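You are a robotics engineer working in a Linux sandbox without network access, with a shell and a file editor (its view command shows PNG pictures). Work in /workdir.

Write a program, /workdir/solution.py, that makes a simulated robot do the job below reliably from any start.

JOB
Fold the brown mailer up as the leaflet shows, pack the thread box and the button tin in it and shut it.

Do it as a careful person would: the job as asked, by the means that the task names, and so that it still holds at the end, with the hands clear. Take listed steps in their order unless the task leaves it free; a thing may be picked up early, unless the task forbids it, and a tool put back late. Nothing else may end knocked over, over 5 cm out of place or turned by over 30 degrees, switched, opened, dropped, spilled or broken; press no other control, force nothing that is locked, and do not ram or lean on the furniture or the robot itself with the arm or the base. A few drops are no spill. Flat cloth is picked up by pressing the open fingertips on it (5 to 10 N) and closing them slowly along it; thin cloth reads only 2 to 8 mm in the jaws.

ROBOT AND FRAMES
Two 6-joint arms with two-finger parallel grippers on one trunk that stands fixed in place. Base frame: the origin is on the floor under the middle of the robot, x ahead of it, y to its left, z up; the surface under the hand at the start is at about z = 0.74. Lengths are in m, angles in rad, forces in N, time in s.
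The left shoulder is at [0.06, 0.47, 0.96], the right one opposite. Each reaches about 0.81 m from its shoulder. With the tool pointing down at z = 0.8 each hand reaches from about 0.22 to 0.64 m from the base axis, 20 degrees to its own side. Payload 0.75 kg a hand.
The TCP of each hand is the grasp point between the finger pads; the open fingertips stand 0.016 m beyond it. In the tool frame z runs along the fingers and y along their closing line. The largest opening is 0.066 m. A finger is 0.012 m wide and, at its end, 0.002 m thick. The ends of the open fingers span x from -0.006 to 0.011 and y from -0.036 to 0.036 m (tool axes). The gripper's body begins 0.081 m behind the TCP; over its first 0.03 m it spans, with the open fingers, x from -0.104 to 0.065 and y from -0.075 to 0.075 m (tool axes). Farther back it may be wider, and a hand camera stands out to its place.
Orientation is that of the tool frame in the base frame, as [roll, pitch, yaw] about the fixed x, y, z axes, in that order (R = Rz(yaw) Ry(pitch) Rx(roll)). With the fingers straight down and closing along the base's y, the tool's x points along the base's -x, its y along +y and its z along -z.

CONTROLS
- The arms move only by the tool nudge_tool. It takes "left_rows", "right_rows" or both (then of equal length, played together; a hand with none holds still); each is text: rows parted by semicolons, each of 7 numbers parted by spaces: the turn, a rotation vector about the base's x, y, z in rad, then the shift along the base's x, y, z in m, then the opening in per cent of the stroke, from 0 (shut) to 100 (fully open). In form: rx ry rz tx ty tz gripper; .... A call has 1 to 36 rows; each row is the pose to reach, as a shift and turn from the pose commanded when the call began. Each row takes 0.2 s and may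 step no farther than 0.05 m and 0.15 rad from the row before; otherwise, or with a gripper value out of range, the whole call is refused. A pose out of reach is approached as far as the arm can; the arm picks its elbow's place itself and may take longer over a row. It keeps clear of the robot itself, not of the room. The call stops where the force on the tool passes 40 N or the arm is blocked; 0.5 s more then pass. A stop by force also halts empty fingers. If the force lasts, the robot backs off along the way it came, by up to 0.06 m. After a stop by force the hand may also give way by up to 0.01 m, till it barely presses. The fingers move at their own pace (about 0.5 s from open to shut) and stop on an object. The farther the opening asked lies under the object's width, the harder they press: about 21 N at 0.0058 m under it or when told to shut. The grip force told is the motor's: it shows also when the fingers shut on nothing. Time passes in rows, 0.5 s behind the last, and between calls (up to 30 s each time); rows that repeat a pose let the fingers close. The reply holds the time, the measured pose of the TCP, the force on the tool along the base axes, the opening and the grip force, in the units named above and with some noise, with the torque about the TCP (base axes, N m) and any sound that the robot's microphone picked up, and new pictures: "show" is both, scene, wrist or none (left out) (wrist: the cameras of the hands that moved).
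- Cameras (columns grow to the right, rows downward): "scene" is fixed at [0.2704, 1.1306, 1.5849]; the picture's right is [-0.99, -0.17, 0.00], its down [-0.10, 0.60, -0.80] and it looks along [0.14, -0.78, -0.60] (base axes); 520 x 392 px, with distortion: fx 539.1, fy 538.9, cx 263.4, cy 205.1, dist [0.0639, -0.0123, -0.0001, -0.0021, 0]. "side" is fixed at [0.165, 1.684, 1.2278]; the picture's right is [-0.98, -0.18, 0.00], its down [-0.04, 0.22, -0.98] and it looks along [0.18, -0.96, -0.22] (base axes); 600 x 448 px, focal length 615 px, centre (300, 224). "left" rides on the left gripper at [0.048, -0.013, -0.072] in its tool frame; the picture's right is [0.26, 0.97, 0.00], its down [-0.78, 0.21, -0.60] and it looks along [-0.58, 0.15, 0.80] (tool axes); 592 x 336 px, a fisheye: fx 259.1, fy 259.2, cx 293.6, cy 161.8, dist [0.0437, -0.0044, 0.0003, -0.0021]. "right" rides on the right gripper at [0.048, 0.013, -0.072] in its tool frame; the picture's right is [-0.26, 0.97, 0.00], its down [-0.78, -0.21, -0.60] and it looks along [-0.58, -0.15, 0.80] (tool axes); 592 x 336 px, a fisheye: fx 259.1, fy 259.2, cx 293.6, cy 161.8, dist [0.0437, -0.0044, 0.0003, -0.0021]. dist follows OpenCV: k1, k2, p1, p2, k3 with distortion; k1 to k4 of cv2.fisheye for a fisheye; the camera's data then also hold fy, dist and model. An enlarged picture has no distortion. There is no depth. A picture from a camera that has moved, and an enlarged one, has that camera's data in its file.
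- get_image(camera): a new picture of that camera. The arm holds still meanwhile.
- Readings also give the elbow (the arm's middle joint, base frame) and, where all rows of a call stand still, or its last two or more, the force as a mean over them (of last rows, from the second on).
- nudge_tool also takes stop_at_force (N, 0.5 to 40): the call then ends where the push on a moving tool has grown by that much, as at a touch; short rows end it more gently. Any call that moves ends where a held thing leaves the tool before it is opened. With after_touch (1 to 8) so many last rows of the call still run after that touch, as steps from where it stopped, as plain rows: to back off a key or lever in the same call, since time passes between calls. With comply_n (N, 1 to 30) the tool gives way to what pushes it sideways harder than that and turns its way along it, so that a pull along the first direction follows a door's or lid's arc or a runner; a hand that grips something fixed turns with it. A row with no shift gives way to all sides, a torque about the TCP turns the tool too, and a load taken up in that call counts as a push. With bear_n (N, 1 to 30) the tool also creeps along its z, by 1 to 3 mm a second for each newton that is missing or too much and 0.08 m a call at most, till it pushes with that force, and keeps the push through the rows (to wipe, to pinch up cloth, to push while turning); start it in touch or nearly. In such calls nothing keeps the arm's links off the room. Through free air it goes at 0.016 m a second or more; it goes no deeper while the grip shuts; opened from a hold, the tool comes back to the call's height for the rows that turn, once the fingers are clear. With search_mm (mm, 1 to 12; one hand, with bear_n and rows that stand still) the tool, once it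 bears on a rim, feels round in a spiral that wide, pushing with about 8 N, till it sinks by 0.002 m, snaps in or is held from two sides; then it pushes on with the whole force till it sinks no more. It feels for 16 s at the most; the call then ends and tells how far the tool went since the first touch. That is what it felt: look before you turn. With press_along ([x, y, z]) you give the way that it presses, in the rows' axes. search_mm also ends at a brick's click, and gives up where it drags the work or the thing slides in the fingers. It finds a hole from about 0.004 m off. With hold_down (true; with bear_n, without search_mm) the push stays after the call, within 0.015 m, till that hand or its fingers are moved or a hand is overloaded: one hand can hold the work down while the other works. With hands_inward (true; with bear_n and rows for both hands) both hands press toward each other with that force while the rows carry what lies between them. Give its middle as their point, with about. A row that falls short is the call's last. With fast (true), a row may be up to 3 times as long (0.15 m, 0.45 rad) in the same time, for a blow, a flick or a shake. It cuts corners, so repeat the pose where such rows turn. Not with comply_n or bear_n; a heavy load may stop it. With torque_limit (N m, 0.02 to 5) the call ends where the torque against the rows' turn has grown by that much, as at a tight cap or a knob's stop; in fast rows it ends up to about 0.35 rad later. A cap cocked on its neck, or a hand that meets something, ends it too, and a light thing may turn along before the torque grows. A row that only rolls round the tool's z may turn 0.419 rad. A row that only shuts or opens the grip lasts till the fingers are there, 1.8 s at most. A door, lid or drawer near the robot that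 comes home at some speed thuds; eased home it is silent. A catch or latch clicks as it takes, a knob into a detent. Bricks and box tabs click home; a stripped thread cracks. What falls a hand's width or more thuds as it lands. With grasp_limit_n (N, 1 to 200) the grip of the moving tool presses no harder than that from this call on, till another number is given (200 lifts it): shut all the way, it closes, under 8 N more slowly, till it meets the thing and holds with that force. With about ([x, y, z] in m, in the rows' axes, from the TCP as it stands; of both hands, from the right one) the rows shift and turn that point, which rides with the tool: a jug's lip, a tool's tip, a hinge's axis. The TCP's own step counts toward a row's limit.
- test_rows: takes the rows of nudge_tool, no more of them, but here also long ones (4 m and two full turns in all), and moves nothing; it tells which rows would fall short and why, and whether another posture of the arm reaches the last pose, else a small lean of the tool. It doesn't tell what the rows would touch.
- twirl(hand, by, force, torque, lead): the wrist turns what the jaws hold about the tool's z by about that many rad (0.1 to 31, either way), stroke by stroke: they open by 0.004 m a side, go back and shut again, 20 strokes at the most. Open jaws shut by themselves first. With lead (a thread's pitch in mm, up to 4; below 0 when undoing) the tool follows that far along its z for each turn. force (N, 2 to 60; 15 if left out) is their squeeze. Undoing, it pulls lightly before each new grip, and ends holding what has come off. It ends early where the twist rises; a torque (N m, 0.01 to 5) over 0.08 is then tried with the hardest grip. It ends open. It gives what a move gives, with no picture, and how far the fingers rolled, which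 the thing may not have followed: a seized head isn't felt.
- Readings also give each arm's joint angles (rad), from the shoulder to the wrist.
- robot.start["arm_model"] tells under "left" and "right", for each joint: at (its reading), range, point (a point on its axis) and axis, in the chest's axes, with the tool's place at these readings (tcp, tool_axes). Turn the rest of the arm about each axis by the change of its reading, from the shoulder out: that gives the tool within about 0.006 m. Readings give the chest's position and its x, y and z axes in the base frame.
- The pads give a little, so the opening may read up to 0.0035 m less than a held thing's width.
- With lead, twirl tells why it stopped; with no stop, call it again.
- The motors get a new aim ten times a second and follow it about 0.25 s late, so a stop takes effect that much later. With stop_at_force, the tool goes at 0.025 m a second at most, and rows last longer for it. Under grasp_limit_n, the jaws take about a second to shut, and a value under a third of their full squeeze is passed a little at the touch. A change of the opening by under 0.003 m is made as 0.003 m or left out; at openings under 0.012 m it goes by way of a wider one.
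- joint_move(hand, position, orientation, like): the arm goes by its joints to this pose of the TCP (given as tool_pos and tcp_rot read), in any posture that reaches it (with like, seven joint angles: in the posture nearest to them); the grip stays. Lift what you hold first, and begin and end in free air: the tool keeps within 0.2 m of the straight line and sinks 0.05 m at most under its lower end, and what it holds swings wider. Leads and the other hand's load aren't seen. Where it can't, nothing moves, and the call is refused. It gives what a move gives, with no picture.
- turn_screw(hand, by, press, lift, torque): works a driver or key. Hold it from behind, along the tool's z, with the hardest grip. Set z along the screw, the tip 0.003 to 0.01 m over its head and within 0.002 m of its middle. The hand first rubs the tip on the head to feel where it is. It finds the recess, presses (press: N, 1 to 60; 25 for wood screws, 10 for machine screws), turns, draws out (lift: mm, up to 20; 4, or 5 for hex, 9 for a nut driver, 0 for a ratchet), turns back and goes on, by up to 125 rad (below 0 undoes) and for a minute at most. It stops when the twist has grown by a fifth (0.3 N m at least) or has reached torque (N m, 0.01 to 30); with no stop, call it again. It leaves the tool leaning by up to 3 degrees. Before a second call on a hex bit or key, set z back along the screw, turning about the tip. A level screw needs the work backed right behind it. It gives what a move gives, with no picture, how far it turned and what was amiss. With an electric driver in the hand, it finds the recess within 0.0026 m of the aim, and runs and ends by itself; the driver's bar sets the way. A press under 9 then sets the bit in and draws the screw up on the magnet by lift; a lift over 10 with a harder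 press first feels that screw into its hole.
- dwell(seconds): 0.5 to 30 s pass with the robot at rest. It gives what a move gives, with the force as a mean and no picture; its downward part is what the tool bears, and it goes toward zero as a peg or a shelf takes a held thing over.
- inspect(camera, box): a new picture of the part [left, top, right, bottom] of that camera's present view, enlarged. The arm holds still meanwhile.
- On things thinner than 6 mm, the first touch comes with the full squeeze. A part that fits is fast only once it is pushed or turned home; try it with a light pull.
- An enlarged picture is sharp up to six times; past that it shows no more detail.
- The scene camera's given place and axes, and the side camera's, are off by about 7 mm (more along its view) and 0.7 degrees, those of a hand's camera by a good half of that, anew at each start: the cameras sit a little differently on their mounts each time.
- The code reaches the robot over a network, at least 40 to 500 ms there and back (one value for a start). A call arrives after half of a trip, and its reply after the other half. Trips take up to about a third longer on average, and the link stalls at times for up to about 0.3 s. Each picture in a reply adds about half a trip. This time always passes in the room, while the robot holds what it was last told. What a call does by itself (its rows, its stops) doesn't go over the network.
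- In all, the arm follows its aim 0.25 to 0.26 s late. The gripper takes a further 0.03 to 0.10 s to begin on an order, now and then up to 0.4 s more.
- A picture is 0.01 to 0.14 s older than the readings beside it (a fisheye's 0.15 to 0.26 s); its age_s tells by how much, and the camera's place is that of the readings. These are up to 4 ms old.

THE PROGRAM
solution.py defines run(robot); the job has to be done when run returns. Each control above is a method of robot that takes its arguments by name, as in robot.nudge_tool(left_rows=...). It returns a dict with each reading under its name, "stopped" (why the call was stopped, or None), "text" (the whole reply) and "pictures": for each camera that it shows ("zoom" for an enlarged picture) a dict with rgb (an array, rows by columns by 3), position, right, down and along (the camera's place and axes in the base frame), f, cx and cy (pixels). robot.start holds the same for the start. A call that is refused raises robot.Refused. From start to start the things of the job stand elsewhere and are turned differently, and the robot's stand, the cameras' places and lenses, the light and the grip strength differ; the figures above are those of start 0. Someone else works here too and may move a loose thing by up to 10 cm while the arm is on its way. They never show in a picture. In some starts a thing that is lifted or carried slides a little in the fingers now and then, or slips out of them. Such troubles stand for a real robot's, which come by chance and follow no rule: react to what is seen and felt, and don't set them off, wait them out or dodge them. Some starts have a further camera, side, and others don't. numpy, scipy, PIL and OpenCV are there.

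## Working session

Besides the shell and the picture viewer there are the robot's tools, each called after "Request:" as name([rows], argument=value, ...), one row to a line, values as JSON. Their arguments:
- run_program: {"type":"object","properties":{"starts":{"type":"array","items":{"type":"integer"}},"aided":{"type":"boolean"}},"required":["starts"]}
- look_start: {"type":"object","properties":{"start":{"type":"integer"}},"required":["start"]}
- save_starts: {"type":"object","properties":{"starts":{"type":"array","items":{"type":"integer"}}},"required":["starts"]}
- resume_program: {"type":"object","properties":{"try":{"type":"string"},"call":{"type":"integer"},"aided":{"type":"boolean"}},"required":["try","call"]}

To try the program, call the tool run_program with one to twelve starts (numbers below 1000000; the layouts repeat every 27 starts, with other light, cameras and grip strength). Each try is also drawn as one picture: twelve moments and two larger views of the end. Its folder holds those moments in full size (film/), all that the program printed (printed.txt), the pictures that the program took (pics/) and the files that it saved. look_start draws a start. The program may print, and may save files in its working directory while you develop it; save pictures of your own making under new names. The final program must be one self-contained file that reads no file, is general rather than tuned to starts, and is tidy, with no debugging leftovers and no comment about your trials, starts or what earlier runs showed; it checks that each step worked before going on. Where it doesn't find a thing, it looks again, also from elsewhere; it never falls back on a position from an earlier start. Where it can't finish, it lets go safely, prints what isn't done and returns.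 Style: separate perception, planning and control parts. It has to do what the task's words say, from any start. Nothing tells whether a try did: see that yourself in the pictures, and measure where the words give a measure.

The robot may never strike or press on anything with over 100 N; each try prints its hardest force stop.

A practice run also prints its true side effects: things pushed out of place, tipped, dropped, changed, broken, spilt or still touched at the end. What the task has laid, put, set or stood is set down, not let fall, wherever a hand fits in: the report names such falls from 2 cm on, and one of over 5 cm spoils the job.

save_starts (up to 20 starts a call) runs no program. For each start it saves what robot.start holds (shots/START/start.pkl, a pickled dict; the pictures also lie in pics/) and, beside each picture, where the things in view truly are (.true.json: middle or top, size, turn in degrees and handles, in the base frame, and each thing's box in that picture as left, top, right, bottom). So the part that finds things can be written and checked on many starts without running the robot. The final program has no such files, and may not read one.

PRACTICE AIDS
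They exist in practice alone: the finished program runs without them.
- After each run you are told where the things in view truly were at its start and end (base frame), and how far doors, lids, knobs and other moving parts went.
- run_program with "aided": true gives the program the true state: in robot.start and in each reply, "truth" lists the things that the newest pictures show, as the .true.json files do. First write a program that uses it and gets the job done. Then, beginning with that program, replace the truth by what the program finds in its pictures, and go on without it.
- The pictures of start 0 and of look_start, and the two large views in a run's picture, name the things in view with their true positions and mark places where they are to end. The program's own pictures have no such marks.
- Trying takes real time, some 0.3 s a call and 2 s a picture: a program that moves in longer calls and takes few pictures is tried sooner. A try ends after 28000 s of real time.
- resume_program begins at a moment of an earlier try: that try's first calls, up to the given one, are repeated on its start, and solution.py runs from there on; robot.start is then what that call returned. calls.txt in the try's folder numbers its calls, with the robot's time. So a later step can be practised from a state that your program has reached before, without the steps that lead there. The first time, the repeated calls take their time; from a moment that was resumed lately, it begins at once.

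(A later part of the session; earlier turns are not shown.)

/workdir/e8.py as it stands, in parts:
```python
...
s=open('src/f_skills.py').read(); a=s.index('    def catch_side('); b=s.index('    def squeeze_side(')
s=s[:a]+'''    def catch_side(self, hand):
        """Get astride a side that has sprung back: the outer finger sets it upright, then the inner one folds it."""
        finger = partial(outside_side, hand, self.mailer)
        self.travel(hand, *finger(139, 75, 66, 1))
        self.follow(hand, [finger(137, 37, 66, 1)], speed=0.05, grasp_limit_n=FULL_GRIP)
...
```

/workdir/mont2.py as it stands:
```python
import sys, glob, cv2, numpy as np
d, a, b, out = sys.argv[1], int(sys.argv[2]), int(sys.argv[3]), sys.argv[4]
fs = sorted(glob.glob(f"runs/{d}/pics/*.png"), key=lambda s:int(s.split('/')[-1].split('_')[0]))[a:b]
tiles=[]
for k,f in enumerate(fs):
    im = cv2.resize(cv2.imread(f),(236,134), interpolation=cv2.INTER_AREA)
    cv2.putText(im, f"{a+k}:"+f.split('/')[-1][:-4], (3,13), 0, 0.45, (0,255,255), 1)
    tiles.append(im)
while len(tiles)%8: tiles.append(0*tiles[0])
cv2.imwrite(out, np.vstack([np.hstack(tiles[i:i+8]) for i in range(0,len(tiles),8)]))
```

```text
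truly, parts that move: brown mailer front wall turns from 90 (shut) to 0 (open) degrees: 0 at the start, 0 to 143.1 on the way, 89.1 at the end; brown mailer right front ear turns from 90 (shut) to 0 (open) degrees: -0 at the start, -13.8 to 145.4 on the way, 89.4 at the end; brown mailer right inner wall turns from 90 (shut) to 0 (open) degrees: -0 at the start, -0 to 110.8 on the way, 91.6 at the end; brown mailer right wall top turns from 90 (shut) to 0 (open) degrees: -0 at the start, -0 to 98.1 on the way, 87.6 at the end; brown mailer left front ear turns from 90 (shut) to 0 (open) degrees: -0 at the start, -13.8 to 161.3 on the way, 89.4 at the end; brown mailer right outer wall turns from 90 (shut) to 0 (open) degrees: -0 at the start, -0.1 to 90.4 on the way, 89.5 at the end; brown mailer left outer wall turns from 90 (shut) to 0 (open) degrees: -0 at the start, -0 to 90.5 on the way, 89.6 at the end; brown mailer back wall turns from 90 (shut) to 0 (open) degrees: -0 at the start, -0 to 154.9 on the way, 91.3 at the end
The mailer is folded, packed and shut.

start 854: the program ran to its end; ended at 1154 s after 529 calls; force stops 0; side effects: none; picture: runs/090_start854/film.png
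truly, at the start (base frame, m): brown mailer middle [0.356, -0.011, 0.741], turned -81.0 degrees; thread box middle [0.467, -0.276, 0.753], turned 23.0 degrees; brown mailer inside top [0.36, -0.011, 0.743], turned -81.0 degrees; button tin middle [0.506, -0.352, 0.752], turned 37.0 degrees; brown mailer left front ear middle [0.261, 0.083, 0.741], turned to -0.0 degrees (shut 90.0, open 0.0); brown mailer front wall middle [0.276, -0.024, 0.741], turned to 0.0 degrees (shut 90.0, open 0.0); goods tray middle [0.485, -0.311, 0.746], turned 27.0 degrees; brown mailer left outer wall middle [0.338, 0.105, 0.741], turned to -0.0 degrees (shut 90.0, open 0.0); brown mailer left wall top middle [0.333, 0.138, 0.741], turned to -0.0 degrees (shut 90.0, open 0.0); brown mailer left inner wall middle [0.328, 0.169, 0.741], turned to -0.0 degrees (shut 90.0, open 0.0); brown mailer left back ear middle [0.419, 0.107, 0.741], turned to 0.0 degrees (shut 90.0, open 0.0); brown mailer back wall middle [0.436, 0.001, 0.741], turned to -0.0 degrees (shut 90.0, open 0.0); brown mailer right front ear middle [0.294, -0.13, 0.741], turned to -0.0 degrees (shut 90.0, open 0.0); brown mailer right inner wall middle [0.384, -0.192, 0.741], turned to -0.0 degrees (shut 90.0, open 0.0); brown mailer right outer wall middle [0.374, -0.128, 0.741], turned to -0.0 degrees (shut 90.0, open 0.0); brown mailer right wall top middle [0.379, -0.161, 0.741], turned to -0.0 degrees (shut 90.0, open 0.0)
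truly, at the end (base frame, m): brown mailer middle [0.345, 0.092, 0.741], turned -90.0 degrees; thread box middle [0.35, 0.142, 0.752], turned 175.0 degrees; brown mailer inside top [0.349, 0.092, 0.743], turned -90.0 degrees; button tin middle [0.35, 0.066, 0.751], turned 0.0 degrees; brown mailer left wall top middle [0.346, 0.177, 0.8], turned to 93.9 degrees (shut 90.0, open 0.0); brown mailer left outer wall middle [0.346, 0.181, 0.771], turned to 89.5 degrees (shut 90.0, open 0.0); brown mailer left lid wing middle [0.347, 0.169, 0.777], turned to 89.0 degrees (shut 90.0, open 0.0); brown mailer left inner wall middle [0.346, 0.173, 0.771], turned to 85.4 degrees (shut 90.0, open 0.0); brown mailer left front ear middle [0.316, 0.177, 0.77], turned to 89.4 degrees (shut 90.0, open 0.0); brown mailer left back ear middle [0.374, 0.177, 0.769], turned to 89.5 degrees (shut 90.0, open 0.0); goods tray middle [0.485, -0.311, 0.746], turned 27.0 degrees; brown mailer lid middle [0.345, 0.092, 0.798], turned to 91.4 degrees (shut 90.0, open 0.0); brown mailer back wall middle [0.396, 0.092, 0.771], turned to 91.3 degrees (shut 90.0, open 0.0); brown mailer front wall middle [0.293, 0.092, 0.771], turned to 89.1 degrees (shut 90.0, open 0.0); brown mailer tuck flap middle [0.296, 0.092, 0.77], turned to 88.2 degrees (shut 90.0, open 0.0); brown mailer right wall top middle [0.345, 0.007, 0.8], turned to 92.1 degrees (shut 90.0, open 0.0)
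truly, parts that move: brown mailer left front ear turns from 90 (shut) to 0 (open) degrees: -0 at the start, -18.2 to 161.7 on the way, 89.4 at the end; brown mailer front wall turns from 90 (shut) to 0 (open) degrees: 0 at the start, 0 to 144.7 on the way, 89.1 at the end; brown mailer left outer wall turns from 90 (shut) to 0 (open) degrees: -0 at the start, -0 to 90.5 on the way, 89.5 at the end; brown mailer left wall top turns from 90 (shut) to 0 (open) degrees: -0 at the start, -0.3 to 95.5 on the way, 93.9 at the end; brown mailer left inner wall turns from 90 (shut) to 0 (open) degrees: -0 at the start, -0 to 112.4 on the way, 85.4 at the end; brown mailer left back ear turns from 90 (shut) to 0 (open) degrees: 0 at the start, -33.9 to 158.9 on the way, 89.5 at the end; brown mailer back wall turns from 90 (shut) to 0 (open) degrees: -0 at the start, -0 to 149.8 on the way, 91.3 at the end; brown mailer right front ear turns from 90 (shut) to 0 (open) degrees: -0 at the start, -18.2 to 146.8 on the way, 89.4 at the end
The mailer is folded, packed and shut.

start 856: the program ran to its end; ended at 1519 s after 683 calls; force stops 1, the hardest at 40 N; side effects: none; picture: runs/090_start856/film.png
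truly, at the start (base frame, m): brown mailer middle [0.311, 0.051, 0.741], turned -98.0 degrees; thread box middle [0.447, -0.294, 0.753], turned -50.0 degrees; brown mailer inside top [0.315, 0.05, 0.743], turned -98.0 degrees; button tin middle [0.386, -0.353, 0.752], turned -36.0 degrees; brown mailer back wall middle [0.392, 0.039, 0.741], turned to -0.0 degrees (shut 90.0, open 0.0); brown mailer right back ear middle [0.375, -0.067, 0.741], turned to 0.0 degrees (shut 90.0, open 0.0); brown mailer right outer wall middle [0.295, -0.066, 0.741], turned to -0.0 degrees (shut 90.0, open 0.0); goods tray middle [0.418, -0.322, 0.746], turned -46.0 degrees; brown mailer lid middle [0.47, 0.028, 0.741], turned to -0.0 degrees (shut 90.0, open 0.0); brown mailer front wall middle [0.231, 0.062, 0.741], turned to 0.0 degrees (shut 90.0, open 0.0); brown mailer right wall top middle [0.29, -0.099, 0.741], turned to -0.0 degrees (shut 90.0, open 0.0); brown mailer left back ear middle [0.405, 0.146, 0.741], turned to 0.0 degrees (shut 90.0, open 0.0); brown mailer right lid wing middle [0.457, -0.069, 0.741], turned to 0.0 degrees (shut 90.0, open 0.0); brown mailer left outer wall middle [0.328, 0.167, 0.741], turned to -0.0 degrees (shut 90.0, open 0.0); brown mailer right front ear middle [0.218, -0.045, 0.741], turned to -0.0 degrees (shut 90.0, open 0.0); brown mailer right inner wall middle [0.286, -0.13, 0.741], turned to -0.0 degrees (shut 90.0, open 0.0)
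truly, at the end (base frame, m): brown mailer middle [0.344, 0.334, 0.741], turned -75.0 degrees; thread box middle [0.338, 0.383, 0.752], turned 5.0 degrees; brown mailer inside top [0.348, 0.335, 0.743], turned -75.0 degrees; button tin middle [0.356, 0.303, 0.751], turned -77.0 degrees; brown mailer lid middle [0.344, 0.334, 0.801], turned to 88.8 degrees (shut 90.0, open 0.0); brown mailer left lid wing middle [0.321, 0.42, 0.818], turned to -56.1 degrees (shut 90.0, open 0.0); brown mailer right wall top middle [0.365, 0.252, 0.8], turned to 93.6 degrees (shut 90.0, open 0.0); brown mailer left wall top middle [0.322, 0.417, 0.801], turned to 86.5 degrees (shut 90.0, open 0.0); brown mailer tuck flap middle [0.297, 0.322, 0.775], turned to 90.8 degrees (shut 90.0, open 0.0); brown mailer right lid wing middle [0.364, 0.26, 0.779], turned to 89.5 degrees (shut 90.0, open 0.0); brown mailer front wall middle [0.294, 0.321, 0.771], turned to 89.2 degrees (shut 90.0, open 0.0); brown mailer back wall middle [0.393, 0.347, 0.771], turned to 91.2 degrees (shut 90.0, open 0.0); brown mailer right inner wall middle [0.365, 0.256, 0.771], turned to 85.7 degrees (shut 90.0, open 0.0); brown mailer left inner wall middle [0.323, 0.413, 0.772], turned to 92.8 degrees (shut 90.0, open 0.0); brown mailer right outer wall middle [0.366, 0.249, 0.771], turned to 89.5 degrees (shut 90.0, open 0.0); brown mailer right front ear middle [0.337, 0.244, 0.77], turned to 89.4 degrees (shut 90.0, open 0.0)
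truly, parts that move: brown mailer back wall turns from 90 (shut) to 0 (open) degrees: -0 at the start, -0 to 145.1 on the way, 91.2 at the end; brown mailer right back ear turns from 90 (shut) to 0 (open) degrees: 0 at the start, -19.9 to 154.5 on the way, 89.5 at the end; brown mailer right outer wall turns from 90 (shut) to 0 (open) degrees: -0 at the start, -0.1 to 90.4 on the way, 89.5 at the end; brown mailer lid turns from 90 (shut) to 0 (open) degrees: -0 at the start, -1.2 to 91.4 on the way, 88.8 at the end; brown mailer front wall turns from 90 (shut) to 0 (open) degrees: 0 at the start, 0 to 145 on the way, 89.2 at the end; brown mailer right wall top turns from 90 (shut) to 0 (open) degrees: -0 at the start, -0 to 96.8 on the way, 93.6 at the end; brown mailer left back ear turns from 90 (shut) to 0 (open) degrees: 0 at the start, -19.9 to 156.3 on the way, 89.5 at the end; brown mailer right lid wing turns from 90 (shut) to 0 (open) degrees: 0 at the start, -8.8 to 152.8 on the way, 89.5 at the end
The mailer is folded, packed and shut.

start 860: the program ran to its end; ended at 1076 s after 535 calls; force stops 0; side effects: none; picture: runs/090_start860/film.png
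truly, at the start (base frame, m): brown mailer middle [0.25, 0.172, 0.741], turned -102.0 degrees; thread box middle [0.335, -0.087, 0.753], turned 9.0 degrees; brown mailer inside top [0.254, 0.171, 0.743], turned -102.0 degrees; button tin middle [0.354, -0.17, 0.752], turned 23.0 degrees; goods tray middle [0.344, -0.126, 0.746], turned 13.0 degrees; brown mailer back wall middle [0.33, 0.155, 0.741], turned to -0.0 degrees (shut 90.0, open 0.0); brown mailer left back ear middle [0.35, 0.26, 0.741], turned to 0.0 degrees (shut 90.0, open 0.0); brown mailer lid middle [0.407, 0.138, 0.741], turned to -0.0 degrees (shut 90.0, open 0.0); brown mailer left lid wing middle [0.428, 0.235, 0.741], turned to 0.0 degrees (shut 90.0, open 0.0); brown mailer right lid wing middle [0.387, 0.042, 0.741], turned to 0.0 degrees (shut 90.0, open 0.0); brown mailer right back ear middle [0.306, 0.05, 0.741], turned to 0.0 degrees (shut 90.0, open 0.0); brown mailer left outer wall middle [0.275, 0.287, 0.741], turned to -0.0 degrees (shut 90.0, open 0.0); brown mailer tuck flap middle [0.481, 0.123, 0.741], turned to -0.0 degrees (shut 90.0, open 0.0); brown mailer right inner wall middle [0.212, -0.007, 0.741], turned to -0.0 degrees (shut 90.0, open 0.0); brown mailer right wall top middle [0.219, 0.024, 0.741], turned to -0.0 degrees (shut 90.0, open 0.0); brown mailer left wall top middle [0.282, 0.319, 0.741], turned to -0.0 degrees (shut 90.0, open 0.0)
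truly, at the end (base frame, m): brown mailer middle [0.344, 0.095, 0.741], turned -89.0 degrees; thread box middle [0.35, 0.142, 0.752], turned -8.0 degrees; brown mailer inside top [0.348, 0.095, 0.743], turned -89.0 degrees; button tin middle [0.345, 0.07, 0.751], turned 20.0 degrees; brown mailer left wall top middle [0.343, 0.18, 0.8], turned to 94.0 degrees (shut 90.0, open 0.0); brown mailer left outer wall middle [0.343, 0.184, 0.771], turned to 89.6 degrees (shut 90.0, open 0.0); brown mailer left lid wing middle [0.344, 0.172, 0.777], turned to 89.5 degrees (shut 90.0, open 0.0); brown mailer left inner wall middle [0.343, 0.176, 0.771], turned to 85.3 degrees (shut 90.0, open 0.0); brown mailer left front ear middle [0.314, 0.18, 0.77], turned to 89.4 degrees (shut 90.0, open 0.0); brown mailer left back ear middle [0.371, 0.181, 0.769], turned to 89.5 degrees (shut 90.0, open 0.0); brown mailer lid middle [0.345, 0.095, 0.798], turned to 91.4 degrees (shut 90.0, open 0.0); goods tray middle [0.344, -0.126, 0.746], turned 13.0 degrees; yellow t-shirt middle [0.583, -0.401, 0.772], its own corners (two of the hem, then the upper outer ends) [[0.504, -0.405, 0.741], [0.576, -0.397, 0.741], [0.632, -0.499, 0.741], [0.528, -0.324, 0.741]], the middle of its top edge [0.667, -0.423, 0.745], 21% lying open; brown mailer back wall middle [0.395, 0.096, 0.771], turned to 91.3 degrees (shut 90.0, open 0.0); brown mailer front wall middle [0.292, 0.094, 0.771], turned to 89.1 degrees (shut 90.0, open 0.0); brown mailer tuck flap middle [0.295, 0.094, 0.77], turned to 88.2 degrees (shut 90.0, open 0.0)
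truly, parts that move: brown mailer back wall turns from 90 (shut) to 0 (open) degrees: -0 at the start, -0 to 150.4 on the way, 91.3 at the end; brown mailer left back ear turns from 90 (shut) to 0 (open) degrees: 0 at the start, -36.4 to 161.4 on the way, 89.5 at the end; brown mailer lid turns from 90 (shut) to 0 (open) degrees: -0 at the start, -2.1 to 91.4 on the way, 91.4 at the end; brown mailer left lid wing turns from 90 (shut) to 0 (open) degrees: 0 at the start, 0 to 151.1 on the way, 89.5 at the end; brown mailer right lid wing turns from 90 (shut) to 0 (open) degrees: 0 at the start, -8.9 to 151.7 on the way, 89.9 at the end; brown mailer right back ear turns from 90 (shut) to 0 (open) degrees: 0 at the start, -36.4 to 156.1 on the way, 89.5 at the end; brown mailer left outer wall turns from 90 (shut) to 0 (open) degrees: -0 at the start, -0 to 90.5 on the way, 89.6 at the end; brown mailer tuck flap turns from 90 (shut) to 0 (open) degrees: -0 at the start, -0.5 to 118 on the way, 88.2 at the end
The mailer is folded, packed and shut.

start 862: the program ran to its end; ended at 915 s after 480 calls; force stops 0; side effects: none; picture: runs/090_start862/film.png
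truly, at the start (base frame, m): brown mailer middle [0.31, 0.174, 0.741], turned -84.0 degrees; thread box middle [0.39, -0.185, 0.753], turned -107.0 degrees; brown mailer inside top [0.314, 0.175, 0.743], turned -84.0 degrees; button tin middle [0.307, -0.165, 0.752], turned -93.0 degrees; brown mailer back wall middle [0.391, 0.183, 0.741], turned to -0.0 degrees (shut 90.0, open 0.0); brown mailer left back ear middle [0.378, 0.289, 0.741], turned to 0.0 degrees (shut 90.0, open 0.0); brown mailer left outer wall middle [0.298, 0.292, 0.741], turned to -0.0 degrees (shut 90.0, open 0.0); goods tray middle [0.351, -0.176, 0.746], turned -103.0 degrees; brown mailer left wall top middle [0.295, 0.324, 0.741], turned to -0.0 degrees (shut 90.0, open 0.0); brown mailer lid middle [0.47, 0.191, 0.741], turned to -0.0 degrees (shut 90.0, open 0.0); brown mailer left lid wing middle [0.46, 0.289, 0.741], turned to 0.0 degrees (shut 90.0, open 0.0); brown mailer front wall middle [0.23, 0.166, 0.741], turned to 0.0 degrees (shut 90.0, open 0.0); brown mailer left front ear middle [0.22, 0.273, 0.741], turned to -0.0 degrees (shut 90.0, open 0.0); brown mailer right inner wall middle [0.329, -0.008, 0.741], turned to -0.0 degrees (shut 90.0, open 0.0); brown mailer left inner wall middle [0.291, 0.356, 0.741], turned to -0.0 degrees (shut 90.0, open 0.0); brown mailer right back ear middle [0.4, 0.076, 0.741], turned to 0.0 degrees (shut 90.0, open 0.0)
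truly, at the end (base frame, m): brown mailer middle [0.351, 0.079, 0.741], turned -86.0 degrees; thread box middle [0.352, 0.125, 0.752], turned 171.0 degrees; brown mailer inside top [0.355, 0.08, 0.743], turned -86.0 degrees; button tin middle [0.361, 0.056, 0.751], turned -178.0 degrees; brown mailer left wall top middle [0.346, 0.164, 0.8], turned to 93.1 degrees (shut 90.0, open 0.0); brown mailer left outer wall middle [0.345, 0.168, 0.771], turned to 89.5 degrees (shut 90.0, open 0.0); brown mailer left lid wing middle [0.347, 0.157, 0.777], turned to 89.0 degrees (shut 90.0, open 0.0); brown mailer left back ear middle [0.374, 0.166, 0.769], turned to 89.5 degrees (shut 90.0, open 0.0); brown mailer left inner wall middle [0.346, 0.161, 0.771], turned to 86.2 degrees (shut 90.0, open 0.0); brown mailer left front ear middle [0.316, 0.162, 0.77], turned to 89.4 degrees (shut 90.0, open 0.0); goods tray middle [0.351, -0.176, 0.746], turned -103.0 degrees; brown mailer lid middle [0.352, 0.079, 0.798], turned to 91.4 degrees (shut 90.0, open 0.0); brown mailer back wall middle [0.402, 0.083, 0.771], turned to 91.2 degrees (shut 90.0, open 0.0); brown mailer tuck flap middle [0.303, 0.076, 0.77], turned to 88.1 degrees (shut 90.0, open 0.0); brown mailer front wall middle [0.3, 0.076, 0.771], turned to 89.2 degrees (shut 90.0, open 0.0); yellow t-shirt middle [0.633, -0.401, 0.772], its own corners (two of the hem, then the upper outer ends) [[0.554, -0.405, 0.741], [0.626, -0.397, 0.741], [0.682, -0.499, 0.741], [0.578, -0.324, 0.741]], the middle of its top edge [0.717, -0.423, 0.745], 21% lying open
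truly, parts that move: brown mailer back wall turns from 90 (shut) to 0 (open) degrees: -0 at the start, -0 to 150.1 on the way, 91.2 at the end; brown mailer left back ear turns from 90 (shut) to 0 (open) degrees: 0 at the start, -35.1 to 158.2 on the way, 89.5 at the end; brown mailer left outer wall turns from 90 (shut) to 0 (open) degrees: -0 at the start, -0 to 90.5 on the way, 89.5 at the end; brown mailer left wall top turns from 90 (shut) to 0 (open) degrees: -0 at the start, -0 to 98.8 on the way, 93.1 at the end; brown mailer lid turns from 90 (shut) to 0 (open) degrees: -0 at the start, -3.7 to 91.4 on the way, 91.4 at the end; brown mailer left lid wing turns from 90 (shut) to 0 (open) degrees: 0 at the start, 0 to 150.5 on the way, 89 at the end; brown mailer front wall turns from 90 (shut) to 0 (open) degrees: 0 at the start, 0 to 147 on the way, 89.2 at the end; brown mailer left front ear turns from 90 (shut) to 0 (open) degrees: -0 at the start, -28.5 to 172 on the way, 89.4 at the end
The mailer is folded, packed and shut.
```

```bash
cd /workdir && python3 mont2.py 089_start814 62 86 v/a1.png; python3 mont2.py 089_start810 63 87 v/a2.png; python3 mont2.py 089_start818 24 40 v/a3.png; python3 mont2.py 089_start822 24 40 v/a4.png; python3 -c "
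import cv2,numpy as np
cv2.imwrite('v/a.png',np.vstack([np.pad(cv2.imread(f'v/a{i}.png'),((0,8),(0,0),(0,0))) for i in (1,2,3,4)]))"
```

```text
(no output)
```

View /workdir/v/a.png

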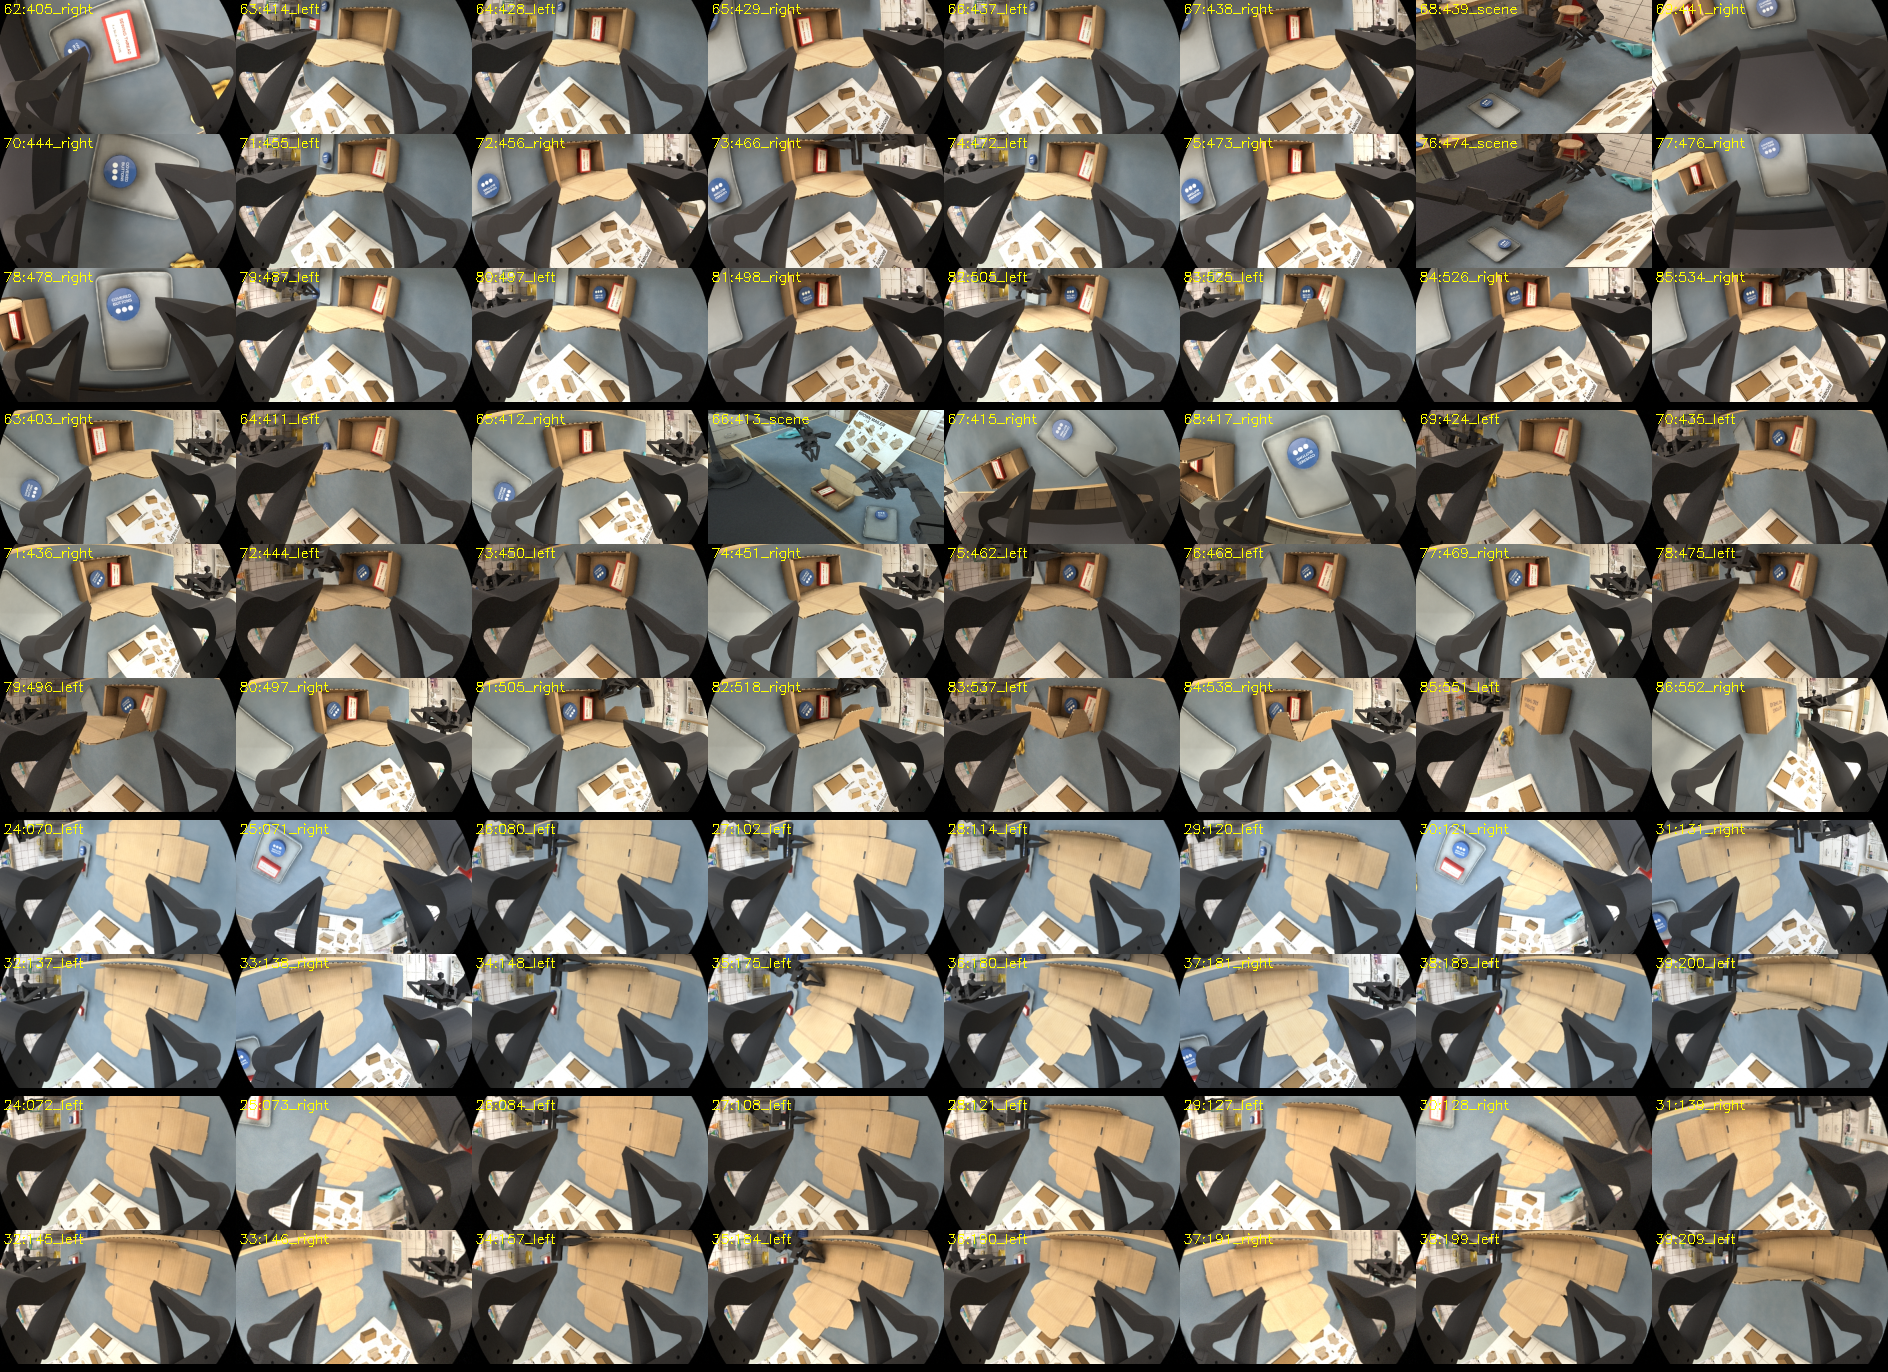

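```bash
cd /workdir
ls runs/090_start856/pics | grep -c png; for d in runs/090_start*; do echo $d $(ls $d/pics | grep png | sed 's/.*_//; s/.png//' | cut -c1 | tr -d '\n'); done; python3 mont2.py 090_start856 60 140 v/a.png
```

```text
131
runs/090_start838 lrssslrllllllrrrrrrslrlrlrllllrlllrlllrllllrrrrrrrrlrllllrsrrllrlrsrrllrllrrrlrlr
runs/090_start840 lrssslrllllllrrrrrrslrlrlrllllrlllrlllrllllrrrrrrrrlrllllrsrrllrlrsrrllrllrrrlrlr
runs/090_start842 lrssslrllllllrrrrrrslrlrlrllllrlllrlllrllllrrrrrrrrlrllllrsrrrllrlrsrrllrllrrrlrlr
runs/090_start844 lrssslrllllllrrrrrrslrlrlrllllrlllrlllrllllrrrrrrrrlrllllrsrrrllrlrsrrrllrllrrrlrlr
runs/090_start846 lrssslrllllllrrrrrrslrlrlrllllrlllrlllrllllrrrrrrrrlrllllrsrrllrlrsrrrllrllrrrlrlr
runs/090_start848 lrssslrllllllrrrrrrslrlrlrllllrlllrlllrllllrrrrrrrrlrllllrsrrllrlrsrrllrllrrrlrlrrlrlr
runs/090_start850 lrssslrllllllrrrrrrslrlrlrllllrlllrlllrllllrrrrrrrrlrllllrsrrrllrlrsrrrllrllrllrllrrrlrlr
runs/090_start852 lrssslrllllllrrrrrrslrlrlrllllrlllrlllrllllrrrrrrrrlrllllrsrrllrlrsrrllrllrllrllrrrlrlr
runs/090_start854 lrssslrllllllrrrrrrslrlrlrlllrlrlllrlllrlllrllllrrrrrrrrlrllllrsrrllrlrsrrllrllrllrrrlrlr
runs/090_start856 lrssslrllllllrrrrrrslrlrlrllllrllrllrlllrllllrrrrrrrrlrllllrsrrrllrlrsrrrrllrllrlrlrllrllrlrlrlrlrllrlrlrlrlrllrllrlrlrrrlrlrlrlrlr
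runs/090_start860 lrssslrllllllrrrrrrslrlrlrlrllllrlllrlllrllllrrrrrrrrlrllllrsrrllrlrsrrllrllrllrllrrrlrlr
runs/090_start862 lrssslrllllllrrrrrrslrlrlrllllrlllrlllrllllrrrrrrrrlrllllllrsrrllrlrsrrllrllrrrlrlr
```

View /workdir/v/a.png

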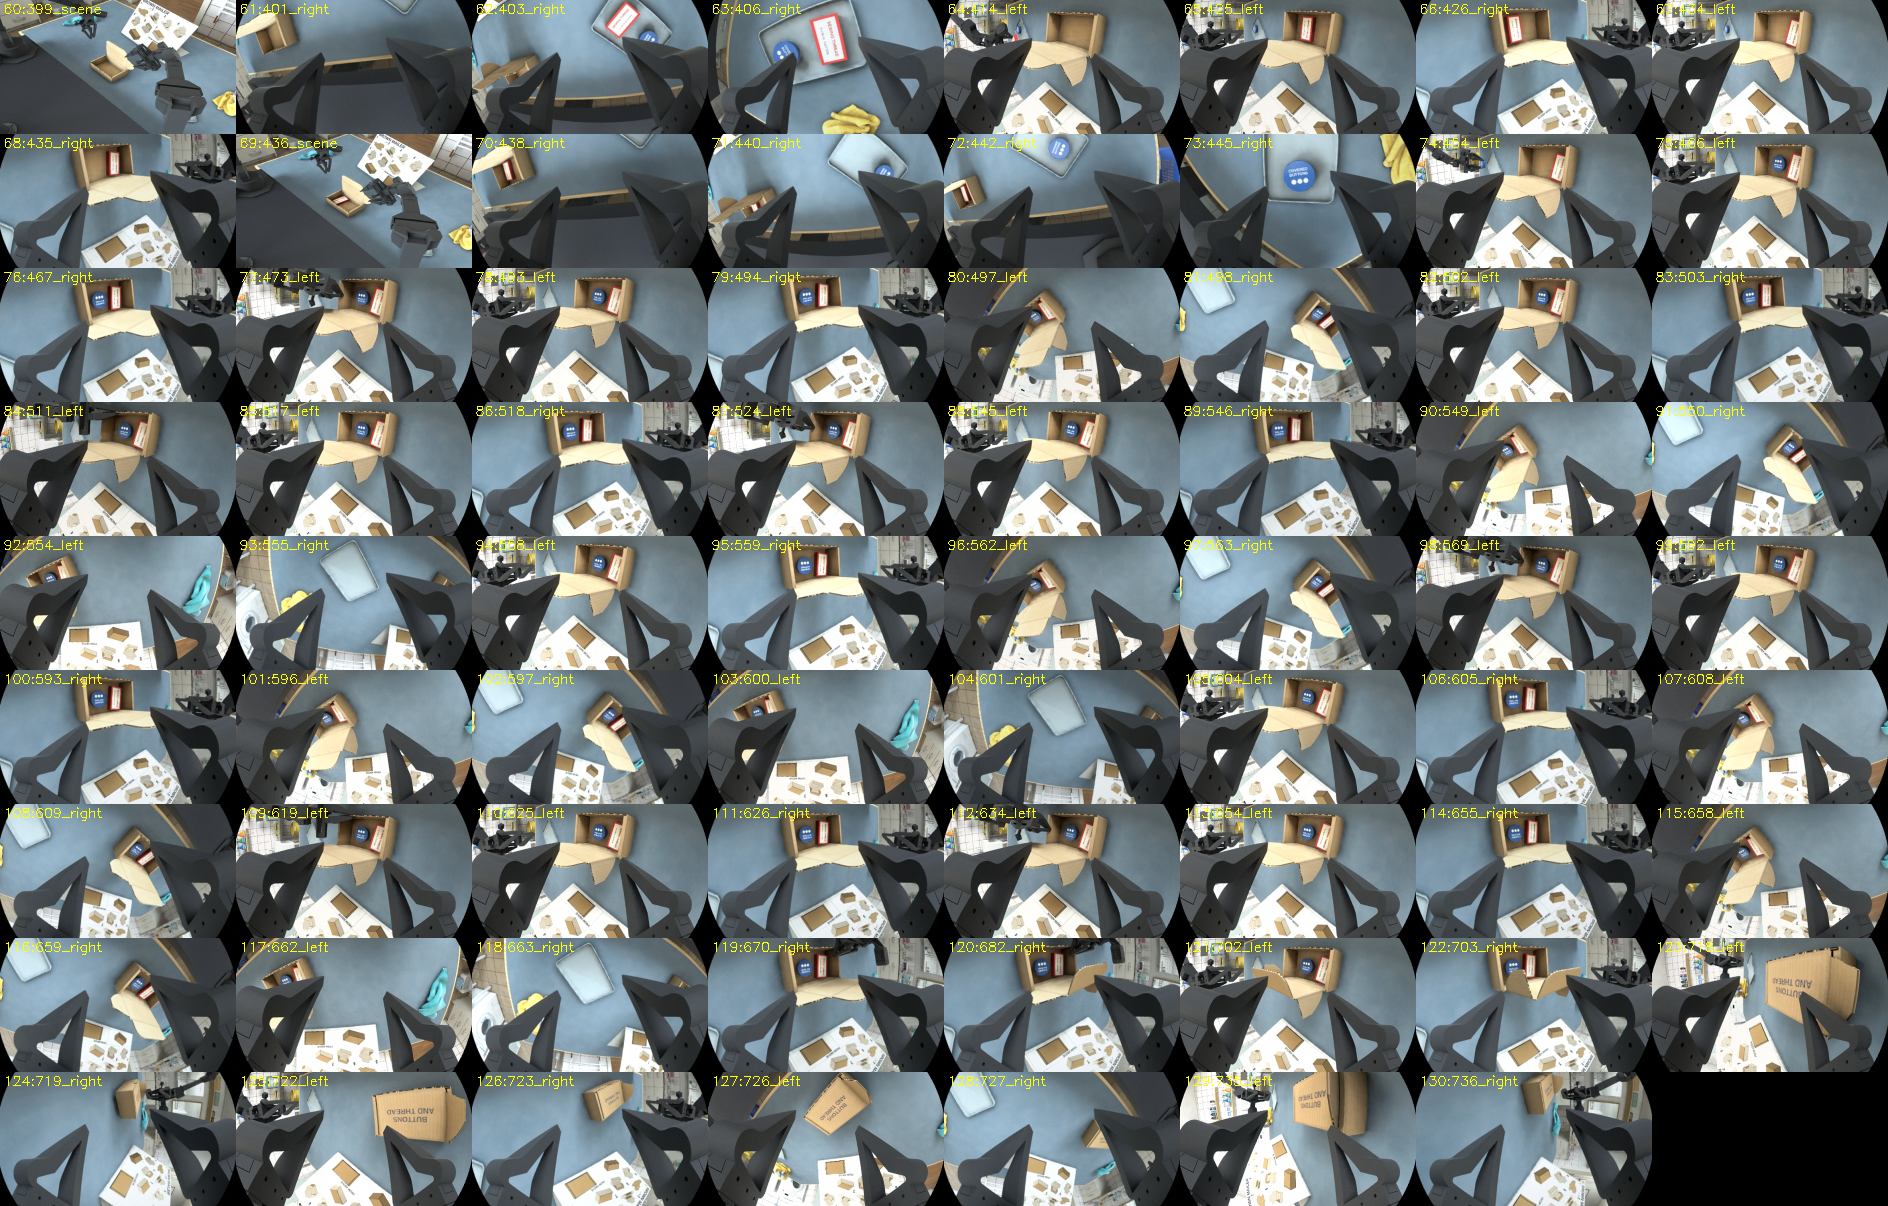

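```bash
cd /workdir && cat > mont3.py <<'E'
import sys, glob, cv2, numpy as np
d, out = sys.argv[1], sys.argv[2]
fs = sorted(glob.glob(f"runs/{d}/pics/*.png"), key=lambda s:int(s.split('/')[-1].split('_')[0]))
tiles=[]
for k in map(int, sys.argv[3:]):
    f=fs[k]
    im = cv2.resize(cv2.imread(f),(444,252), interpolation=cv2.INTER_AREA)
    cv2.putText(im, f"{k}:"+f.split('/')[-1][:-4], (3,15), 0, 0.55, (0,255,255), 1)
    tiles.append(im)
while len(tiles)%4: tiles.append(0*tiles[0])
cv2.imwrite(out, np.vstack([np.hstack(tiles[i:i+4]) for i in range(0,len(tiles),4)]))
E
python3 mont3.py 090_start856 v/a.png 30 31 32 33 34 35 36 37 38 39 40 41 43 55 56 57
```

```text
(no output)
```

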